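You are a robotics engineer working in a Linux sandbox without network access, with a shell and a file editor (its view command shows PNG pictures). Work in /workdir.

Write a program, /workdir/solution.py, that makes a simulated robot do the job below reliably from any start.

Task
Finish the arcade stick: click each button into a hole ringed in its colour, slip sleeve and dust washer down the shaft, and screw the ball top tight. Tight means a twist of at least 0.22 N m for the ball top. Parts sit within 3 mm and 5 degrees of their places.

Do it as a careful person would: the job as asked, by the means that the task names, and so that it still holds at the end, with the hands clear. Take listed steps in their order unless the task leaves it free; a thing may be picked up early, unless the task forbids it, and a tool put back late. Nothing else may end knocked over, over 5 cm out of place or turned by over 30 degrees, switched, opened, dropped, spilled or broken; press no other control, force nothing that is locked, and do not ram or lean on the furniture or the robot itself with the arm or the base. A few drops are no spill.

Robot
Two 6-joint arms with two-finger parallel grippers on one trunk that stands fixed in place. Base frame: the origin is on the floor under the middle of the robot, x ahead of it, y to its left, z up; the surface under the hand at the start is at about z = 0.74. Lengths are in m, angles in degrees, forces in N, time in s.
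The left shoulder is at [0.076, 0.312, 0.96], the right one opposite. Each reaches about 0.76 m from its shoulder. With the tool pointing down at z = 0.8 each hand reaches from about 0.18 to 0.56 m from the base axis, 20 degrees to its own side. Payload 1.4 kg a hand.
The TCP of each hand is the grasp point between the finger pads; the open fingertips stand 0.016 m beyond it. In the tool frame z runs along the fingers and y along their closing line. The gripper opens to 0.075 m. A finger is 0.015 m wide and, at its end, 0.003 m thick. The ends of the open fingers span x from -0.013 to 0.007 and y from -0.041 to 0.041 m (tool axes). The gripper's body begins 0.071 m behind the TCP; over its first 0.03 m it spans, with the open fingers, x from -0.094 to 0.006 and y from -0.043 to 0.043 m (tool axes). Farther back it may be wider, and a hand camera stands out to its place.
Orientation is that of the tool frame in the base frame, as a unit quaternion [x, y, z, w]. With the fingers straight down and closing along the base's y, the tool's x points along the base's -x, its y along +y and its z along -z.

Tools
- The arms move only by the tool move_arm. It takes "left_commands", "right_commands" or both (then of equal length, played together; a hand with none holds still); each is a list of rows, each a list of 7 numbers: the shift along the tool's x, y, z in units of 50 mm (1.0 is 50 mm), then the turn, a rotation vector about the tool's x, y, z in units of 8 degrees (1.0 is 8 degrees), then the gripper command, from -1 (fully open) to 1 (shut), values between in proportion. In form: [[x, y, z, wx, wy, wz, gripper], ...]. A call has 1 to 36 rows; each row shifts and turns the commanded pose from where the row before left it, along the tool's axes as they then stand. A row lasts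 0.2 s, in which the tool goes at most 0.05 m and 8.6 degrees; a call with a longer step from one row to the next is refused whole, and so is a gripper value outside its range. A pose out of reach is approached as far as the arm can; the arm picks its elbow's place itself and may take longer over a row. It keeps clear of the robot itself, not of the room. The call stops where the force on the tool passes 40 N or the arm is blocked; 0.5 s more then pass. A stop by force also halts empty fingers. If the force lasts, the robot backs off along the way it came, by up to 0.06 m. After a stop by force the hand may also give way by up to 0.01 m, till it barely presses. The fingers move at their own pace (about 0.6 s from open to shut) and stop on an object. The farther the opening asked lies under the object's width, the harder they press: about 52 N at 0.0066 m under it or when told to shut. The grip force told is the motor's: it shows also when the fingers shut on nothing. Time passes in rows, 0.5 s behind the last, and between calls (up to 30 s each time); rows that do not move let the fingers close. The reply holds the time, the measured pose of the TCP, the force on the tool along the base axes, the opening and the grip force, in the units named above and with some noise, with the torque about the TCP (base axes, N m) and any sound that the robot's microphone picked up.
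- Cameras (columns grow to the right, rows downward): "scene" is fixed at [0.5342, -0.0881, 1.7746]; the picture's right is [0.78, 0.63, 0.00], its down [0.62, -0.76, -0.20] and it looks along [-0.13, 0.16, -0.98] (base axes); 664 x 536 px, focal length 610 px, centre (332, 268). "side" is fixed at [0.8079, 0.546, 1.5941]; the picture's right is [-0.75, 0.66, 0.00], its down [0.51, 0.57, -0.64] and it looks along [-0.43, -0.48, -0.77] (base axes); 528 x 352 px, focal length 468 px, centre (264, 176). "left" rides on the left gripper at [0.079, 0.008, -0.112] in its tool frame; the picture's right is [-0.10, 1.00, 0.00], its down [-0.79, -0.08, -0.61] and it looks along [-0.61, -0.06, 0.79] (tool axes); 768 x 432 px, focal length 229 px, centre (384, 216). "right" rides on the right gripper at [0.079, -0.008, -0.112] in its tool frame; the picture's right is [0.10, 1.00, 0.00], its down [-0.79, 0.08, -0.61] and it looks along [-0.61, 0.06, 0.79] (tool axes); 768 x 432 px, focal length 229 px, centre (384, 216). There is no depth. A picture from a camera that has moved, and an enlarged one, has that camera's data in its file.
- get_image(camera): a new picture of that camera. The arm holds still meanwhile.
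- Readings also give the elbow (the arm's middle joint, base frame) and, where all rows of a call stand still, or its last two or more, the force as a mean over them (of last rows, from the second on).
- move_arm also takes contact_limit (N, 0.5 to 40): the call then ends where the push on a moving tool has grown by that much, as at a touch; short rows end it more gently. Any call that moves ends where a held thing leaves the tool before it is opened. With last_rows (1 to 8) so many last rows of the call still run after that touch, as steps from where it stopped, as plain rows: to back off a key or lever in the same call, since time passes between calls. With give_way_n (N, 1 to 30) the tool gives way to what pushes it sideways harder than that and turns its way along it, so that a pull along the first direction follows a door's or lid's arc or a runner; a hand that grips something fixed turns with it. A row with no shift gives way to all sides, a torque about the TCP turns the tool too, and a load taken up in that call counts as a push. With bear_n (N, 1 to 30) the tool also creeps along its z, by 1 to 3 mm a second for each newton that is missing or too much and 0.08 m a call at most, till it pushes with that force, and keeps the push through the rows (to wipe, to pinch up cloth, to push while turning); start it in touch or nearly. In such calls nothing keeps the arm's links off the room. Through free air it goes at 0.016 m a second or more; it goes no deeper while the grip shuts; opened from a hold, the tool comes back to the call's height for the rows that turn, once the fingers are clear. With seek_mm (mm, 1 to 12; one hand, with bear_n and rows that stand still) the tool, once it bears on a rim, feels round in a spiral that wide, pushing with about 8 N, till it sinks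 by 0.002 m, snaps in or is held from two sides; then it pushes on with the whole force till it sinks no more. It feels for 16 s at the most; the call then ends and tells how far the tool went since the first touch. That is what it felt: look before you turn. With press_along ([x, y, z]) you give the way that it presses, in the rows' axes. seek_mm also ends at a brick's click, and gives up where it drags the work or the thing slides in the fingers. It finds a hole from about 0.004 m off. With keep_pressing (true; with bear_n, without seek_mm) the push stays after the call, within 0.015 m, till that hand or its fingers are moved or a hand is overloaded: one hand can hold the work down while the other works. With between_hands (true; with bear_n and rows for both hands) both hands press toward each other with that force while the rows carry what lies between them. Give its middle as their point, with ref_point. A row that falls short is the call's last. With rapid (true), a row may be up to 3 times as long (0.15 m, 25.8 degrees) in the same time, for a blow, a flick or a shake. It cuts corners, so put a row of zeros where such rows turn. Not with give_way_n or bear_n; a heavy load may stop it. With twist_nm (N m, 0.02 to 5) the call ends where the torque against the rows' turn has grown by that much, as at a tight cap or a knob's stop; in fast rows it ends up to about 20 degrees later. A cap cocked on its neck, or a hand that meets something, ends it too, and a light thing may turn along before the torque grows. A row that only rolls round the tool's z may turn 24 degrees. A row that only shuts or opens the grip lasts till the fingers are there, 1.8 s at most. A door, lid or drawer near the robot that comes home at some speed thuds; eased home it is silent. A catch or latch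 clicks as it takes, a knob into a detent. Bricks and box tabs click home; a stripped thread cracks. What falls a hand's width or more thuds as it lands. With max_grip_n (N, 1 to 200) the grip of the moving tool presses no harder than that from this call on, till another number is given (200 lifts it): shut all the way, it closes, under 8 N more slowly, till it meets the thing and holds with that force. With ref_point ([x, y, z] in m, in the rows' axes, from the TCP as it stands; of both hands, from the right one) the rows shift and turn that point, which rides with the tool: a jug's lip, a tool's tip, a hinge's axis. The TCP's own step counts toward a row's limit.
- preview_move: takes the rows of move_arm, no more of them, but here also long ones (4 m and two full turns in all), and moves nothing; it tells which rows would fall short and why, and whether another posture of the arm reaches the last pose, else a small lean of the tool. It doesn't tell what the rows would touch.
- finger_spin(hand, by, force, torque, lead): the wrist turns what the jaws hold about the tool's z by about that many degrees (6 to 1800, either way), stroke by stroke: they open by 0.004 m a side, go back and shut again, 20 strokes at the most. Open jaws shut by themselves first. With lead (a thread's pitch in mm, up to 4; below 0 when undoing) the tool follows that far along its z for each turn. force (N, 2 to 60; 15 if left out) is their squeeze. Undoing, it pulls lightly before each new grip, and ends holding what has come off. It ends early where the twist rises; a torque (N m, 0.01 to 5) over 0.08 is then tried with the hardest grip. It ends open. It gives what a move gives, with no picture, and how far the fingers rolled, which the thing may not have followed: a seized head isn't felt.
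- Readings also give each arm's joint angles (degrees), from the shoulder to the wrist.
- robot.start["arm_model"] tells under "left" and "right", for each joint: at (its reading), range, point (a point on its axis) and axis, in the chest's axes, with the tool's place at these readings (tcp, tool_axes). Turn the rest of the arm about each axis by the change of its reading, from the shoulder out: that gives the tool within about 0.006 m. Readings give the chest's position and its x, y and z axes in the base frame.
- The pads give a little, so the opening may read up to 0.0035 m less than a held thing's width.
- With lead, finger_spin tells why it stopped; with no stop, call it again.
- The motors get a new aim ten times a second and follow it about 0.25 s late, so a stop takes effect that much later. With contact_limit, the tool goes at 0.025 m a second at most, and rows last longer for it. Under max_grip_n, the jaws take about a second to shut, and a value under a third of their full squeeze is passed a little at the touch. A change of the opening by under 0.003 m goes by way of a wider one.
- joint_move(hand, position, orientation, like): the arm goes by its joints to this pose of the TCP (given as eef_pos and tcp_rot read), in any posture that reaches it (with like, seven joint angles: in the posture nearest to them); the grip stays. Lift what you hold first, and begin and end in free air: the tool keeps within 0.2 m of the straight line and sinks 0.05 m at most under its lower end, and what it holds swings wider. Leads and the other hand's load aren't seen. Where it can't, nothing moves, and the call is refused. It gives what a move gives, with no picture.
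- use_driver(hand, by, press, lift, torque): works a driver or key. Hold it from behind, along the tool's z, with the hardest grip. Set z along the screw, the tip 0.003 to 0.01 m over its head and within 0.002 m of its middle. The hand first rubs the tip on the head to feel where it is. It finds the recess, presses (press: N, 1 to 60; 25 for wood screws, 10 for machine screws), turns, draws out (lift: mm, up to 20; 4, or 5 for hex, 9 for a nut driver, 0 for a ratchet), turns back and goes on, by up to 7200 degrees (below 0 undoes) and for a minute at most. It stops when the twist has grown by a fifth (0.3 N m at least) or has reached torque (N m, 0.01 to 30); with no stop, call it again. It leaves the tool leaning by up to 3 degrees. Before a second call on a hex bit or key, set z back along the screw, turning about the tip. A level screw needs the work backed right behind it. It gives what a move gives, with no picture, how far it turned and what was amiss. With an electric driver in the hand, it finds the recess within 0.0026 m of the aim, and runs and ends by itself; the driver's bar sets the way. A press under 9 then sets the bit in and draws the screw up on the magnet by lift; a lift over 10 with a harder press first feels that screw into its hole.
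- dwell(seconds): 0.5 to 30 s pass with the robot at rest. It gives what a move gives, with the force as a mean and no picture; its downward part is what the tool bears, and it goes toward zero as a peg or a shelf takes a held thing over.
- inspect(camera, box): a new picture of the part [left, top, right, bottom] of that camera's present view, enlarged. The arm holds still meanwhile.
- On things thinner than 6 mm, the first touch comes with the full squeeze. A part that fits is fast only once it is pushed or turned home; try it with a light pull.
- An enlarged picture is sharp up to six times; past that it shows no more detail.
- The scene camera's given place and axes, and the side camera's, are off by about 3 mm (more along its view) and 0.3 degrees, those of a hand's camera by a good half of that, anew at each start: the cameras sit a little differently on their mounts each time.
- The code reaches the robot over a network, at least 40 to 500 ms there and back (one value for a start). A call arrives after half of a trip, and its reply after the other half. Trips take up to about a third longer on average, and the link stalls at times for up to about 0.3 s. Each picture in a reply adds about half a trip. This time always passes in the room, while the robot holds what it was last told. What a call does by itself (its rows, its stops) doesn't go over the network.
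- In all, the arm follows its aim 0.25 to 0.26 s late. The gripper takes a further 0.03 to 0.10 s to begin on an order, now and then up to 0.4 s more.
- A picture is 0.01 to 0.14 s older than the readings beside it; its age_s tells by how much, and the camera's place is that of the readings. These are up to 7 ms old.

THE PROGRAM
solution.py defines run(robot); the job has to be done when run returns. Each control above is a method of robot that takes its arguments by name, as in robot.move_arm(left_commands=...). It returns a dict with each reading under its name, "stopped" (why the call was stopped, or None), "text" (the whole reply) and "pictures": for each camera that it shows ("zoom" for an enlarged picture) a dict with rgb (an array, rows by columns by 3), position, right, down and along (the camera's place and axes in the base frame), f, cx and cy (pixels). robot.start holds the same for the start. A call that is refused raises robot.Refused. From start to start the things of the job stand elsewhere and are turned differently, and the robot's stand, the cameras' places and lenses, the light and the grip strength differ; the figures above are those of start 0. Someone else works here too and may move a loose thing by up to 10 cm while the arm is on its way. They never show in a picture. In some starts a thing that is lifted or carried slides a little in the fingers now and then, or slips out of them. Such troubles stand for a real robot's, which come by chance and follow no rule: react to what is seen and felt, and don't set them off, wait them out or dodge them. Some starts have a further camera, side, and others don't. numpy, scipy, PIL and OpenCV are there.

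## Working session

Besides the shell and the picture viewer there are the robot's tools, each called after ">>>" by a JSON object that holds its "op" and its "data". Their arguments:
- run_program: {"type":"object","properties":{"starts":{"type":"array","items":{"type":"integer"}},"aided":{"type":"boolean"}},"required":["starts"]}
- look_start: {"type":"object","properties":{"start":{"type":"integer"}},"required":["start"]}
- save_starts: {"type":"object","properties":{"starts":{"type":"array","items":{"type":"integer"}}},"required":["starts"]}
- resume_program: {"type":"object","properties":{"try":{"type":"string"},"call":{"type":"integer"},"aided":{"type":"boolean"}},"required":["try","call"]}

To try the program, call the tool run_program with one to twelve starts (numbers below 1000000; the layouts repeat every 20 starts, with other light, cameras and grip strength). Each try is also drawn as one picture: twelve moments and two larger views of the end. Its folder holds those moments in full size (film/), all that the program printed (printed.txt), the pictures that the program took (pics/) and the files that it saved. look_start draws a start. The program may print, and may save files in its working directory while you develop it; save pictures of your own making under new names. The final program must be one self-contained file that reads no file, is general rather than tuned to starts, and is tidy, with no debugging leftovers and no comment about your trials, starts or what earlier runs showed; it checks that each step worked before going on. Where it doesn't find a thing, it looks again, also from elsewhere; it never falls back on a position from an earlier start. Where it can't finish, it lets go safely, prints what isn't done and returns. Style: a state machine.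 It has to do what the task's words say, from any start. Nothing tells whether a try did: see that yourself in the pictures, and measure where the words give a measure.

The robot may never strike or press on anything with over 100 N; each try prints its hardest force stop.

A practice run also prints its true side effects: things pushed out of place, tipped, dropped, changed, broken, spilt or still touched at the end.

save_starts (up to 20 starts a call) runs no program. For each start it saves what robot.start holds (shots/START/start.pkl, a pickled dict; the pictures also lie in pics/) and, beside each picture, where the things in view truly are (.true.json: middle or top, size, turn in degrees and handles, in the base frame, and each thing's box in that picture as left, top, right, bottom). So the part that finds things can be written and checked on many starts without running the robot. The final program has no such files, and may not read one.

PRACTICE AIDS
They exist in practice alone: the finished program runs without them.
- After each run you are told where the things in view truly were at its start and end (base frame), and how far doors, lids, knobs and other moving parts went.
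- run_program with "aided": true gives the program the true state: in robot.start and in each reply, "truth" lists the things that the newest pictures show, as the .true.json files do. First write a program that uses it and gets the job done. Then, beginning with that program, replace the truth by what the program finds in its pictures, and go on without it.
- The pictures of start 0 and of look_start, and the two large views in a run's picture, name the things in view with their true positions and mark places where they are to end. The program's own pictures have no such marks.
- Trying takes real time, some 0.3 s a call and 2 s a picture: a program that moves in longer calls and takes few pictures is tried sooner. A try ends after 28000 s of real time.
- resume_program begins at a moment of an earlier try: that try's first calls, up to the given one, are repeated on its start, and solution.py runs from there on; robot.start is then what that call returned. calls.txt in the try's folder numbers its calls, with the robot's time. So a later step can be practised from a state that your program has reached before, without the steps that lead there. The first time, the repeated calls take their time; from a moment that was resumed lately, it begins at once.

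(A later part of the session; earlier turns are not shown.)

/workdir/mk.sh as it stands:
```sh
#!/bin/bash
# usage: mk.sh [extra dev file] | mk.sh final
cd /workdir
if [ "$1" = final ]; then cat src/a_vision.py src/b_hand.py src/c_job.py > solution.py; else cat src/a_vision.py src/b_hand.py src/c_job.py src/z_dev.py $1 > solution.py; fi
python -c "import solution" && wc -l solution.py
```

```bash
cd /workdir && cat src/a_vision.py
```

```text
"""Finish the arcade stick: ten buttons, the shaft sleeve, the dust washer and the ball top.

Lengths are in mm, angles in degrees and poses are 4x4 matrices. The case frame has its origin in
the middle of the panel's face, x away from the robot, y to the left and z up. The arms' readings
are too coarse for the fits, so every fine move is steered by the hand cameras: the printed rings
tell where a hand is, and a part's outline tells where it lies or how it sits in the fingers.
"""
from collections import Counter, namedtuple
from dataclasses import dataclass
from itertools import product

import cv2
import numpy as np
from scipy.optimize import least_squares, linear_sum_assignment
from scipy.spatial.transform import Rotation

# ---------------------------------------------------------------------------------- the kit

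PANEL_HEIGHT = 798.0
STRAIGHT_AHEAD = (450, 0, PANEL_HEIGHT)  # the middle of where the case is looked for, in the base frame
TABLE_Z, BOARD_Z = -58.0, -50.0
CASE_HALF, BOARD_HALF = np.array([92.5, 140.0]), np.array([100.0, 278.0])
SHAFT = np.array([-6.0, 85.0, 0.0])
SHAFT_TOP, SHOULDER_TOP = 34.0, 25.0
SHAFT_CIRCLE = (34.55, 36.25)
RING_WIDTH = 5.3
SEATED_Z = -20.0

# A shape is a stack of convex turned pieces, each given by its corners (radius, height) from below.
# grip_z is the height on the part at which it is gripped, pad where that lies in the tool's frame,
# and gap the room left on either side of it as the fingers come down.
Kind = namedtuple("Kind", "name colour shape width height grip_z pad gap")


def button_kind(colour, radius):
    shape = [[(radius - 2.05, 0), (radius - 0.3, 2.55), (radius - 0.3, 20.1)],
             [(radius + 1.65, 20.1), (radius + 1.65, 22.6), (radius + 0.9, 23.6)],
             [(radius - 3.1, 23.6), (radius - 3.1, 26.6), (radius - 3.45, 27.15)]]
    return Kind(colour + " button", colour, shape, 2 * radius + 3.2, 27.5, 21.5, (1, 0, 10), 7)


BUTTONS = {colour: button_kind(colour, 12 if colour == "white" else 15)
           for colour in ("red", "yellow", "blue", "green", "white")}
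SLEEVE = Kind("sleeve", "grey", [[(7, 0), (7, 26)]], 14, 26, 19, (1, 0, 9), 8)
WASHER = Kind("dust washer", "orange", [[(19, 0), (19, 2)]], 38, 2, 1, (1, 0, 11.5), 6)
BALL = Kind("ball top", "orange", [[(17.5 * np.cos(a), 15.5 + 17.5 * np.sin(a)) for a in np.linspace(-1.09, 1.55, 24)]],
            35, 33, 15.5, (-1, 0, 7), 4)
KINDS = (*BUTTONS.values(), WASHER, BALL, SLEEVE)

Hole = namedtuple("Hole", "colour centre radius")
HOLES = [Hole(colour, np.array([x, y, 0.0]), 11.6 if colour == "white" else 14.6) for colour, x, y in (
    ("red", 4, 12), ("yellow", 18, -28), ("blue", 18, -68), ("green", 12, -108), ("green", -42, 12),
    ("blue", -28, -28), ("red", -28, -68), ("yellow", -34, -108), ("white", 66, -48), ("white", 66, -92))]

# Weights on red, green and blue that make a colour stand out from wood and from the dark panel.
CONTRAST = {"red": (1, -0.6, -0.4), "green": (-0.6, 1, -0.4), "blue": (-0.6, -0.4, 1),
            "yellow": (0.3, 0.7, -1), "orange": (1, -0.6, -0.4), "white": (-0.2, 0.2, 1)}

# ---------------------------------------------------------------------------------- geometry

UP = np.array([0.0, 0.0, 1.0])


def frame(rotation=np.eye(3), origin=(0, 0, 0)):
    pose = np.eye(4)
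    pose[:3, :3], pose[:3, 3] = rotation, origin
    return pose


def shift(offset):
    return frame(origin=offset)


def raised(pose, height):
    return shift(UP * max(height - pose[2, 3], 0)) @ pose


def inverse(pose):
    return frame(pose[:3, :3].T, -pose[:3, :3].T @ pose[:3, 3])


def apply(pose, points):
    return np.asarray(points, float) @ pose[:3, :3].T + pose[:3, 3]


def turn(degrees):
    return Rotation.from_rotvec(degrees, degrees=True).as_matrix()


def turn_vector(rotation):
    return Rotation.from_matrix(rotation).as_rotvec(degrees=True)


def turn_about(point, degrees):
    rotation = turn(degrees)
    return frame(rotation, point - rotation @ point)


def unit(vectors):
    return vectors / np.maximum(np.linalg.norm(vectors, axis=-1, keepdims=True), 1e-9)


def length(vector):
    return float(np.linalg.norm(vector))


def angle_between(a, b):
    return float(np.degrees(np.arccos(np.clip(unit(a) @ unit(b), -1, 1))))


def circle(count):
    angles = np.arange(count) * 2 * np.pi / count
    return np.stack([np.cos(angles), np.sin(angles), 0 * angles], 1)


def middle(kind):
    return UP * kind.height / 2


def behind_piece(points, eye, piece, margin):
    """Whether the sight lines to the points pass through the cylinder that holds a turned piece."""
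    radius, bottom, top = max(piece)[0] + margin, piece[0][1] - margin, piece[-1][1] + margin
    ray = eye - points
    a = (ray[:, :2] ** 2).sum(1) + 1e-9
    b = (ray[:, :2] * points[:, :2]).sum(1)
    root = b * b - a * ((points[:, :2] ** 2).sum(1) - radius ** 2)
    half = np.sqrt(np.maximum(root, 0))
    rise = np.where(np.abs(ray[:, 2]) < 1e-9, 1e-9, ray[:, 2])
    low, high = (bottom - points[:, 2]) / rise, (top - points[:, 2]) / rise
    enter = np.maximum(np.maximum((-b - half) / a, np.minimum(low, high)), 0)
    leave = np.minimum(np.minimum((-b + half) / a, np.maximum(low, high)), 1)
    return (root > 0) & (enter < leave)


def behind_part(points, eye, kind, pose, margin):
    points, eye = apply(inverse(pose), points), apply(inverse(pose), eye)
    return np.any([behind_piece(points, eye, piece, margin) for piece in kind.shape], 0)


def behind_case(points, eye):
    """Whether the sight lines to points of the case frame pass through the panel."""
    crossings = eye + (points - eye) * eye[2] / np.maximum(eye[2] - points[:, 2:], 1e-6)
    return (points[:, 2] < -0.5) & (np.abs(crossings[:, :2]) < CASE_HALF + 2).all(1)


def piece_outline(piece, eye, count):
    """Rows of azimuth, radius, height and the normal's elevation along a convex piece's outline."""
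    corners = np.array(piece, float)
    faces = np.diff(corners, axis=0)
    elevations = np.concatenate([[-np.pi / 2], np.arctan2(-faces[:, 0], faces[:, 1]), [np.pi / 2]])
    distance, bearing = np.hypot(eye[0], eye[1]) + 1e-9, np.arctan2(eye[1], eye[0])
    around = (np.arange(count) + 0.5) * 2 * np.pi / count
    rows = []
    for (radius, height), low, high in zip(corners, elevations, elevations[1:]):
        grazing = np.arctan((radius - distance * np.cos(around)) / (eye[2] - height + 1e-9))
        rows += [(bearing + a, radius, height, e) for a, e in zip(around, grazing) if low < e <= high]
    spacing = 2 * np.pi * max(corners[:, 0].max(), 10) / count * length(eye) / distance
    for start, face, elevation in zip(corners, faces, elevations[1:]):
        cosine = (start[0] - np.tan(elevation) * (eye[2] - start[1])) / distance
        steps = round(length(face) / spacing) if abs(cosine) < 1 else 0
        rows += [(bearing + side * np.arccos(cosine), *(start + face * (step + 0.5) / steps), elevation)
                 for step in range(steps) for side in (-1, 1)]
    return np.array(rows).reshape(-1, 4)


def silhouette(shape, eye, count):
    """Points on the outlines of a shape's pieces seen from the eye, with the surface's normals there."""
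    points, normals = [], []
    for piece in shape:
        azimuth, radius, height, elevation = piece_outline(piece, eye, count).T[:, :, None]
        radial = np.hstack([np.cos(azimuth), np.sin(azimuth), 0 * azimuth])
        rim = radial * radius + UP * height
        free = np.ones(len(rim), bool)
        for other in shape:
            if other is not piece:
                free &= ~behind_piece(rim, eye, other, 0.1)
        points.append(rim[free])
        normals.append((radial * np.cos(elevation) + UP * np.sin(elevation))[free])
    return np.vstack(points), np.vstack(normals)


# ---------------------------------------------------------------------------------- pictures

def ramp(value, low, high):
    return np.clip((value - low) / (high - low), 0, 1)


def sample(image, pixels):
    grid = (pixels - 0.5).astype(np.float32).reshape(-1, pixels.shape[-2], 2)
    values = cv2.remap(image, grid, None, cv2.INTER_LINEAR, borderMode=cv2.BORDER_CONSTANT)
    return values.reshape(pixels.shape[:-1] + image.shape[2:])


class View:
    """A picture with its camera. hidden tells which points, in the camera's frame, are covered."""

    def __init__(self, picture):
        self.rgb = np.asarray(picture["rgb"], np.float32)
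        self.focal = float(picture["f"])
        self.centre = np.array([picture["cx"], picture["cy"]], float)
        self.size = np.array(self.rgb.shape[1::-1], float)
        axes = np.array([picture["right"], picture["down"], picture["along"]], float).T
        self.pose = frame(Rotation.from_matrix(axes).as_matrix(), 1000 * np.array(picture["position"]))
        self.hidden = lambda points: np.zeros(len(points), bool)
        self.masks, self.slant = {}, None

    def project(self, points):
        return self.centre + self.focal * points[..., :2] / np.maximum(points[..., 2:], 1)

    def ray(self, pixel):
        return np.append((pixel - self.centre) / self.focal, 1)

    def shows(self, points, border=3):
        pixels = self.project(points)
        framed = ((pixels > border) & (pixels < self.size - border)).all(-1)
        return framed & (points[:, 2] > 20) & ~self.hidden(points)

    def mask(self, colour):
        """How much each pixel looks like the colour, from 0 to 1."""
        if not self.masks:
            soft = cv2.GaussianBlur(self.rgb, (0, 0), 0.7)
            red, green, blue = np.moveaxis(np.log(soft + 4), 2, 0)
            warm, sunny = red - green, green - blue
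            self.masks = {
                "red": ramp(warm - 0.9 * sunny, 0.12, 0.4),
                "green": ramp(np.minimum(-warm, sunny), 0.1, 0.3),
                "blue": ramp(-sunny, 0.08, 0.28),
                "yellow": ramp(sunny - 2 * np.abs(warm - 0.15), 0.6, 0.85),
                "orange": ramp(warm, 0.36, 0.5) * ramp(sunny - 0.6 * warm, 0, 0.2),
                "pale": ramp(np.abs(sunny - 0.05) + np.abs(warm), 0.5, 0.3)}
            self.masks["white"] = self.masks["pale"] * ramp(soft[..., 2], 60, 90)
            self.masks["grey"] = self.masks["pale"] * ramp(soft[..., 2], 45, 75)
        return self.masks[colour]

    def sharpness(self, angle):
        """How sharp an edge each pixel lies on, from 0 to 1, across a direction in the picture."""
        if self.slant is None:
            soft = cv2.GaussianBlur(self.rgb, (0, 0), 0.8)
            self.slant = [cv2.Sobel(soft, -1, dx, 1 - dx, scale=1 / 8) for dx in (1, 0)]
        across, along = (np.linalg.norm(self.slant[0] * np.float32(np.cos(a)) + self.slant[1] * np.float32(np.sin(a)), axis=2)
                         for a in (angle, angle + np.pi / 2))
        sharp = np.maximum(across - along - 0.6 * cv2.blur(across, (9, 9)), 0)
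        return sharp / (sharp + 1.5)

    def steps_across(self, pixels, normals, reach):
        """Offsets along each normal and the change of red, green and blue at each of them."""
        offsets = np.arange(-int(2 * reach) - 3, int(2 * reach) + 4) / 2
        line, along = pixels[:, None] + offsets[:, None] * normals[:, None], normals[:, None, ::-1] * (1, -1)
        profile = sum(sample(self.rgb, line + along * side) for side in (-1, 0, 1)) / 3
        fall = profile[:, :-2] - profile[:, 2:]
        return offsets[2:-2], (fall[:, :-2] + 2 * fall[:, 1:-1] + fall[:, 2:]) / 4

    def edges(self, pixels, normals, weights, reach):
        """Along each normal, the offset of the strongest edge, and whether there is one.

        With weights it is a fall of that mix of red, green and blue, else any change.
        """
        offsets, fall = self.steps_across(pixels, normals, reach)
        fall = np.linalg.norm(fall, axis=2) if weights is None else (fall * weights[:, None]).sum(2)
        peak, row = np.clip(fall.argmax(1), 1, len(offsets) - 2), np.arange(len(pixels))
        before, best, after = fall[row, peak - 1], fall[row, peak], fall[row, peak + 1]
        between = np.clip((before - after) / np.minimum(before - 2 * best + after, -1e-6), -2, 2)
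        return offsets[peak] + between / 4, (best > 3.5) & (best >= before) & (best >= after)

    def slopes(self, points, normals, pivot):
        """How far edge points move across themselves in the picture with a shift and a turn (radians)."""
        slope = np.column_stack([normals, -(normals * points[:, :2]).sum(1) / points[:, 2]])
        slope *= self.focal / points[:, 2:]
        return np.hstack([slope, np.cross(points - pivot, slope)])


Fit = namedtuple("Fit", "pose count share")


def visible_edges(view, pose, model):
    """A model's edge points in view, their normals in the picture and their colour weights."""
    points, normals, weights = model(inverse(pose)[:3, 3])
    seen = view.shows(apply(pose, points))
    return points[seen], unit((normals[seen] @ pose[:3, :3].T)[:, :2]), None if weights is None else weights[seen]


def refine(view, pose, model, reaches, pivot, slack_mm, slack_deg, near=0.8):
    """Pulls a model's edges onto the picture's, within ever shorter reaches (pixels).

    pose is the model's in the camera's frame. The slacks are how far it is likely to be off,
    in place and in turn about the pivot. The fit tells how many visible edge points agree.
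    """
    stiffness = np.diag([slack_mm ** -2.0] * 3 + [np.radians(slack_deg) ** -2.0] * 3)
    change, agree = np.zeros(6), np.zeros(0, bool)
    for reach in reaches:
        points, normals, weights = visible_edges(view, pose, model)
        if len(points) < 12:
            return Fit(pose, 0, 0.0)
        pixels = view.project(apply(pose, points))
        offsets, found = view.edges(pixels, normals, weights, reach)
        edges = pixels + offsets[:, None] * normals
        for _ in range(4):
            placed = apply(pose, points)
            misses = ((edges - view.project(placed)) * normals).sum(1)
            trust = found / (1 + (2 * misses / reach) ** 2) ** 2
            slope = view.slopes(placed, normals, pivot)
            step = np.linalg.solve(slope.T @ (slope * trust[:, None]) + stiffness,
                                   slope.T @ (trust * misses) - stiffness @ change)
            pose = shift(step[:3]) @ turn_about(pivot, np.degrees(step[3:])) @ pose
            pivot, change = pivot + step[:3], change + step
        agree = found & (np.abs(misses) < near)
    return Fit(pose, int(agree.sum()), float(agree.mean()))


def panel_model(filled):
    """The edges of the coloured rings and of the circle round the shaft, less what buttons cover."""
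    rings = [(hole.centre, (hole.radius, hole.radius + RING_WIDTH), hole.colour) for hole in HOLES]
    rings.append((SHAFT, SHAFT_CIRCLE, "white"))

    def model(eye):
        rims = []
        for centre, radii, colour in rings:
            for radius, side in zip(radii, (-1, 1)):
                radial = circle(int(np.clip(280 * radius / length(eye - centre), 28, 64)))
                rims.append(np.hstack([centre + radial * radius, radial * side, np.tile(CONTRAST[colour], (len(radial), 1))]))
        points, outward, weights = np.split(np.vstack(rims), 3, axis=1)
        free = np.ones(len(points), bool)
        for hole in filled:
            free &= ~behind_part(points, eye, BUTTONS[hole.colour], shift(hole.centre + UP * SEATED_Z), 1.0)
        return points[free], np.cross(np.cross(UP, outward), eye - points)[free], weights[free]
    return model


def ring_score(view, poses):
    """For many poses of the case at once: how well the rings' colours lie where they should."""
    score = np.zeros(len(poses))
    for hole in HOLES:
        ring = hole.centre + circle(10) * (hole.radius + RING_WIDTH / 2)
        pixels = view.project(np.einsum("nij,pj->npi", poses[:, :3, :3], ring) + poses[:, None, :3, 3])
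        score += sample(cv2.GaussianBlur(view.mask(hole.colour), (0, 0), 1.2), pixels).mean(1)
    return score


def search_panel(view, pose, slack_mm, slack_deg):
    """A rough pose of the case near a guess, by rounds of ever closer random tries."""
    random = np.random.default_rng(0)
    for scale in (1, 0.5, 0.25, 0.12):
        pivot = apply(pose, HOLES[2].centre) * (scale < 1)
        turns = turn(random.normal(size=(4000, 3)) * slack_deg * scale)
        moves = np.tile(np.eye(4), (len(turns), 1, 1))
        moves[1:, :3, :3] = turns[1:]
        moves[1:, :3, 3] = (pivot - turns @ pivot + random.normal(size=(len(turns), 3)) * slack_mm * scale)[1:]
        poses = moves @ pose
        pose = poses[ring_score(view, poses).argmax()]
    return pose


def fit_panel(view, guess, filled, pivot, slack_mm, slack_deg):
    """The case's pose in the camera's frame, or None where too little of the panel shows."""
    model, reaches = panel_model(filled), (6, 4, 3, 2, 1.5)
    fit = refine(view, guess, model, reaches, pivot, slack_mm, slack_deg)
    if fit.count and fit.share < 0.7:
        rough = search_panel(view, guess, slack_mm, slack_deg)
        fit = max(fit, refine(view, rough, model, reaches, pivot, slack_mm, slack_deg), key=lambda f: f.count)
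    return fit if fit.count >= 70 and fit.share >= 0.55 else None


def search_part(view, kind, pose, slack_mm):
    """Slides a part's outline over the picture to where the part's colour fills it best."""
    centre = apply(pose, middle(kind))
    points, normals = silhouette(kind.shape, inverse(pose)[:3, 3], 32)
    points = apply(pose, points)
    seen = view.shows(points)
    if seen.sum() < 8:
        return pose, 0.0
    scale = view.focal / centre[2]
    band = max(1.2, 0.06 * kind.width * scale)
    normals = unit((normals[seen] @ pose[:3, :3].T)[:, :2]) * band
    outline = view.project(points[seen]) - view.project(centre)
    steps = np.arange(-int(slack_mm * scale / band) - 1, int(slack_mm * scale / band) + 2) * band
    places = view.project(centre) + np.stack(np.meshgrid(steps, steps), -1).reshape(-1, 1, 2)
    mask = cv2.GaussianBlur(view.mask(kind.colour), (0, 0), band / 2)
    inside = (2 * sample(mask, places + outline - normals) + sample(mask, places + outline / 2)).mean(1) / 3
    score = inside - sample(mask, places + outline + normals).mean(1)
    near_best = np.maximum(score - score.max() + 0.04, 0)
    near_best *= np.linalg.norm(places[:, 0] - places[score.argmax(), 0], axis=1) < 2.5 * band
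    pixel = near_best @ places[:, 0] / near_best.sum()
    return shift(unit(view.ray(pixel)) * length(centre) - centre) @ pose, float(score.max())


def snap_outline(view, pose, model, pivot, across_mm, along_mm, slack_deg):
    """Of many random poses near a rough one, that whose outline runs along the most sharp edges.

    Glossy parts take on the colour of their surroundings at the rim, so sharpness is what counts.
    """
    random = np.random.default_rng(0)
    for scale in (1, 0.45, 0.2):
        points, normals, _ = visible_edges(view, pose, model)
        if len(points) < 12:
            break
        points, sight = apply(pose, points), unit(pivot)
        tries = random.normal(size=(3000, 6)) * scale
        tries[0] = 0
        tries[:, :3] = tries[:, :3] * across_mm + np.outer(tries[:, :3] @ sight, sight) * (along_mm - across_mm)
        tries[:, 3:] *= np.radians(slack_deg)
        moves = tries @ view.slopes(points, normals, pivot).T
        offsets, fall = view.steps_across(view.project(points), normals, 3 * moves.std() + 4)
        strength = np.linalg.norm(fall, axis=2).astype(np.float32)
        sharp = np.maximum(strength - 0.8 * cv2.blur(strength, (17, 1)), 0)
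        sharp = cv2.GaussianBlur(sharp / (sharp + 2.5), (0, 1), max(0.3 * moves.std(), 0.5))
        columns = np.clip(np.rint(2 * (moves - offsets[0])).astype(int), 0, len(offsets) - 1)
        best = tries[sharp[np.arange(len(points)), columns].mean(1).argmax()]
        pose = shift(best[:3]) @ turn_about(pivot, np.degrees(best[3:])) @ pose
        pivot = pivot + best[:3]
    return pose


def search_edges(view, kind, pose, slack_mm):
    """Slides a part's outline over the picture to where it runs along the most sharp edges, of any colour."""
    centre = apply(pose, middle(kind))
    points, normals, _ = visible_edges(view, pose, lambda eye: (*silhouette(kind.shape, eye, 48), None))
    if len(points) < 12:
        return pose
    spacing = max(0.4 * view.focal / centre[2], 1)
    steps = np.arange(-int(slack_mm / 0.4), int(slack_mm / 0.4) + 1) * spacing
    moves = np.stack(np.meshgrid(steps, steps), -1).reshape(-1, 2)
    sectors = np.rint(np.arctan2(normals[:, 1], normals[:, 0]) * 6 / np.pi).astype(int) % 6
    pixels, score = view.project(apply(pose, points)), 0
    for sector in set(sectors):
        sharp = cv2.GaussianBlur(view.sharpness(sector * np.pi / 6), (0, 0), 0.7 * spacing)
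        score += sample(sharp, moves[:, None] + pixels[sectors == sector]).sum(1)
    return shift(unit(view.ray(view.project(centre) + moves[score.argmax()])) * length(centre) - centre) @ pose


def colour_share(view, kind, pose):
    """How much of what lies inside a part's outline has the part's colour."""
    points = apply(pose, silhouette(kind.shape, inverse(pose)[:3, 3], 32)[0])
    points = 0.75 * points + 0.25 * apply(pose, middle(kind))
    points = points[view.shows(points)]
    colour = "pale" if kind.colour in ("white", "grey") else kind.colour
    return float(sample(view.mask(colour), view.project(points)).mean()) if len(points) else 0.0


def fit_part(view, kind, guess, slack_mm, slack_deg):
    """A part's pose in the camera's frame near a guess, or None where it isn't there."""
    close = view.focal / apply(guess, middle(kind))[2] > 3

    def model(eye):
        return *silhouette(kind.shape, eye, 96 if close else 48), None
    best = None
    for search in (search_edges, lambda *known: search_part(*known)[0]):
        pose = search(view, kind, guess, slack_mm)
        pose = snap_outline(view, pose, model, apply(pose, middle(kind)), 1.0, slack_mm / 2, slack_deg / 2)
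        fit = refine(view, pose, model, (2, 1.5, 1.5) if close else (1.5, 1), apply(pose, middle(kind)),
                     slack_mm, slack_deg, near=1.0 if close else 0.6)
        if fit.share > (best.share if best else 0.42) and colour_share(view, kind, fit.pose) > 0.4:
            best = fit
        if best and best.share > 0.8:
            break
    return best


def plan_grid(half_x, half_y, spacing, height):
    x, y = np.meshgrid(np.arange(-half_x, half_x, spacing), np.arange(-half_y, half_y, spacing), indexing="ij")
    return np.stack([x, y, np.full(x.shape, height)], -1)


def disc_kernel(inner, outer, spacing):
    steps = np.arange(-int(outer / spacing), int(outer / spacing) + 1) * spacing
    radii = np.hypot(*np.meshgrid(steps, steps))
    kernel = ((radii >= inner) & (radii <= outer)).astype(np.float32)
    return kernel / kernel.sum()


def vote_case(view):
    """A rough pose of the case in the base frame: that at which the most rings show in their colours."""
    spacing, hub = 2.0, HOLES[2].centre
    grid = plan_grid(350, 500, spacing, 0.0) + STRAIGHT_AHEAD
    pixels = view.project(apply(inverse(view.pose), grid))
    rings = {hole.colour: cv2.filter2D(sample(view.mask(hole.colour), pixels), -1,
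                                       disc_kernel(hole.radius - 0.5, hole.radius + RING_WIDTH + 0.7, spacing))
             for hole in HOLES}

    def best_at(rotation):
        votes = sum(np.roll(rings[hole.colour], np.rint(rotation @ (hub - hole.centre) / spacing)[:2].astype(int), (0, 1))
                    for hole in HOLES)
        return votes.max(), frame(rotation, grid.reshape(-1, 3)[votes.argmax()] - rotation @ hub)
    return max((best_at(turn(UP * yaw)) for yaw in range(-180, 180, 4)), key=lambda best: best[0])[1]


def find_case(view, filled):
    """The case's pose in the base frame and in the frame of a fixed camera, or None."""
    hub, guess = HOLES[2].centre, inverse(view.pose) @ vote_case(view)
    fit = refine(view, guess, panel_model(filled), (3, 2, 1.5, 1.5), apply(guess, hub), 4, 0.5)
    if fit.count < 105 or fit.share < 0.4:
        return None
    seen = view.pose @ fit.pose
    sight = apply(seen, hub) - view.pose[:3, 3]
    rotation = turn(UP * np.degrees(np.arctan2(seen[1, 0], seen[0, 0])))
    case = frame(rotation, view.pose[:3, 3] + sight * (PANEL_HEIGHT - view.pose[2, 3]) / sight[2] - rotation @ hub)
    level = inverse(view.pose) @ case
    return case, shift(apply(fit.pose, hub) - apply(level, hub)) @ level


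def ground(point):
    """The height of what lies under a point of the case frame."""
    if (np.abs(point[:2]) < CASE_HALF).all():
        return 0.0
    return BOARD_Z if (np.abs(point[:2]) < BOARD_HALF).all() else TABLE_Z


def resting(kind, point):
    """The pose of a part that stands upright at a point; on the board the washer lies on its stand."""
    stand = 11 if kind is WASHER and ground(point) == BOARD_Z else 0
    return shift([point[0], point[1], ground(point) + stand])


def find_loose(view, case, kind, filled):
    """Places in the case frame where something like a loose part shows, each with a score."""
    spacing, radius, found = 2.0, 0.42 * kind.width, []
    for level, (half_x, half_y) in ((BOARD_Z - 4, (280, 460)), (0.0, CASE_HALF)):
        grid = plan_grid(half_x, half_y, spacing, level + max(kind.height / 2, 6))
        cover = sample(view.mask(kind.colour), view.project(apply(case, grid)))
        response = cv2.filter2D(cover, -1, disc_kernel(0, radius, spacing))
        response -= cv2.filter2D(cover, -1, disc_kernel(kind.width, 1.3 * kind.width, spacing))
        peaks = (response > 0.22) & (response == cv2.dilate(response, np.ones((int(radius) | 1,) * 2, np.uint8)))
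        for point in grid[peaks][np.argsort(-response[peaks])][:40]:
            if (ground(point) == 0) == (level == 0) and view.shows(apply(case, point[None]))[0]:
                found.append(judge_loose(view, case, kind, point, filled))
    return [(score, point) for score, point in found if score > 0.3]


def judge_loose(view, case, kind, point, filled):
    """How much the patch of colour at a point looks like the part, and where exactly it would stand."""
    start = resting(kind, point)
    pose, score = search_part(view, kind, case @ start, 6)
    eye, centre = inverse(case)[:3, 3], apply(inverse(case) @ pose, middle(kind))
    centre = eye + (centre - eye) * (apply(start, middle(kind))[2] - eye[2]) / (centre[2] - eye[2])

    def share(colour, radius):
        return sample(view.mask(colour), view.project(apply(case, centre + circle(16) * radius))).mean()
    hollow = (share(kind.colour, 2) + share(kind.colour, 4.5)) / 2 < 0.4
    if kind is not SLEEVE and hollow != (kind is WASHER):
        score = 0.0
    if ground(centre) == TABLE_Z and share("red", 32) > 0.4:
        score = 0.0
    if any(length((taken - centre)[:2]) < 12 for taken in [SHAFT] + [hole.centre for hole in filled]):
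        score = 0.0
    return score, resting(kind, centre)[:3, 3]
```

```bash
cd /workdir && grep -n "def held_pose" src/c_job.py && sed -n '/def held_pose/,/def let_go_of_ball/p' src/c_job.py; cat st.py; cat tr.sh
```

```text
288:    def held_pose(self, foot):
    def held_pose(self, foot):
        """The tool's pose that has the held part upright with its foot at a point."""
        rotation = tool_rotation(self.hand.heading(foot), self.lean)
        axis = rotation @ self.held[:3, 2]
        rotation = turn(unit(np.cross(axis, UP)) * angle_between(axis, UP)) @ rotation
        return placed(rotation, self.held[:3, 3], foot)

    def seat_frame(self):
        """The frame at the seat whose x is the direction in which the arm stretches out."""
        return frame(turn(UP * self.hand.heading(self.seat.point)), self.seat.point)

    def steer(self, outward, height, tip=0, gain=0.9):
        """Moves the held part's foot toward a place of the seat's frame, with its near side tipped down."""
        seat = self.seat_frame()
        foot = apply(seat, (outward, 0, height))
        self.hand.nudge(turn_about(foot, -tip * seat[:3, 1]) @ self.held_pose(foot), self.held[:3, 3], gain)
        self.feel_held()

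    def foot(self):
        """Where the held part's foot is in the seat's frame."""
        return (inverse(self.seat_frame()) @ self.hand.pose @ self.held)[:3, 3]

    def comes_loose(self, pull):
        """Pulls at the held part, by aiming that far above it, and tells whether it rises."""
        hand = self.hand
        height = hand.pose[2, 3]
        hand.push(UP * (pull + hand.lag()[2]), pace=5)
        return hand.pose[2, 3] > height + 4

    def stroke_reach(self):
        """How far the hand can swing either way round the ball."""
        return max(swing for swing in range(30, 91, 5) if swing == 30 or all(
            self.hand.bend(self.over_seat(BALL.pad, SHAFT_TOP + 12, side * swing)) >= LEAST_BEND - 3 for side in (-1, 1)))

    def stroke(self, height, end, **options):
        """Swings the hand round the shaft to an angle, with the pads on a ball whose foot is at a height."""
        closing = (inverse(self.seat_frame()) @ self.hand.pose)[:3, 1]
        start = np.degrees(np.arctan2(-closing[0], closing[1]))
        poses = [self.over_seat(BALL.pad, height + BALL.grip_z, swing)
                 for swing in np.linspace(start, end, int(abs(end - start) / 33) + 2)[1:]]
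        return self.hand.go(*poses, pace=10, pivot=BALL.pad, **options)

    def let_go_of_ball(self):
import sys,re,glob,collections
for r in sorted(sum([glob.glob('runs/'+a+'*') for a in sys.argv[1:]],[])):
    L=[l.rstrip() for l in open(r+'/printed.txt') if l.strip()]
    st=collections.Counter(); cur=''; notes=[]; tz=[]; heard=collections.Counter(); bo=collections.Counter()
    for l in L:
        if l.startswith('=='):
            w=l.split(); cur=w[2]; st[cur]+=1; n=w[1]; what=' '.join(w[3:5])
            if cur=='back_off': bo[what]+=1
        if l.startswith(('Setback','Not done','Trace')): notes.append(n+' '+l)
        if cur=='tighten' and ' Tz ' in l: tz.append(float(l.split(' Tz ')[1].split()[0]))
        m=re.search(r"heard[^']*",l)
        if m: heard[(cur,m.group(0)[:50])]+=1
        if cur in('carry','line_up','back_off') and ' fit ' in l and 'moved' in l:
            v=[float(x) for x in re.search(r'moved\(([^)]*)',l).group(1).split()]; a=[float(x) for x in re.search(r'ax\(([^)]*)',l).group(1).split()]
            if max(map(abs,v))>3 or abs(a[1])>5: notes.append(cur+' '+l.strip())
    print(r[5:],L[-1],'| fin' if any('finished' in l for l in L) else '| NOT FIN','Tz',tz and max(tz),dict(bo),dict(heard))
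    for x in notes: print('    ',x)
#!/bin/bash
grep -E "^==|Setback|finished|Not done|END|Trace|  case" runs/$1/printed.txt | awk '/^==/{printf "%s:%s ",$2,$3; next} {print "\n   " substr($0,1,210)}' | grep -v "^$" | sed 's/ *case ([^)]*)/   /; s/, 0)/)/g' | cut -c1-230
```

```bash
cd /workdir && ./mk.sh && ls runs | tail -20
```

```text
1556 solution.py
016_start51
017_start52
017_start53
017_start54
017_start55
017_start56
017_start57
017_start58
017_start59
017_start60
017_start61
017_start62
017_start63
018_start55
019_start52
019_start58
019_start62
020_start52
020_start55
020_start58
```

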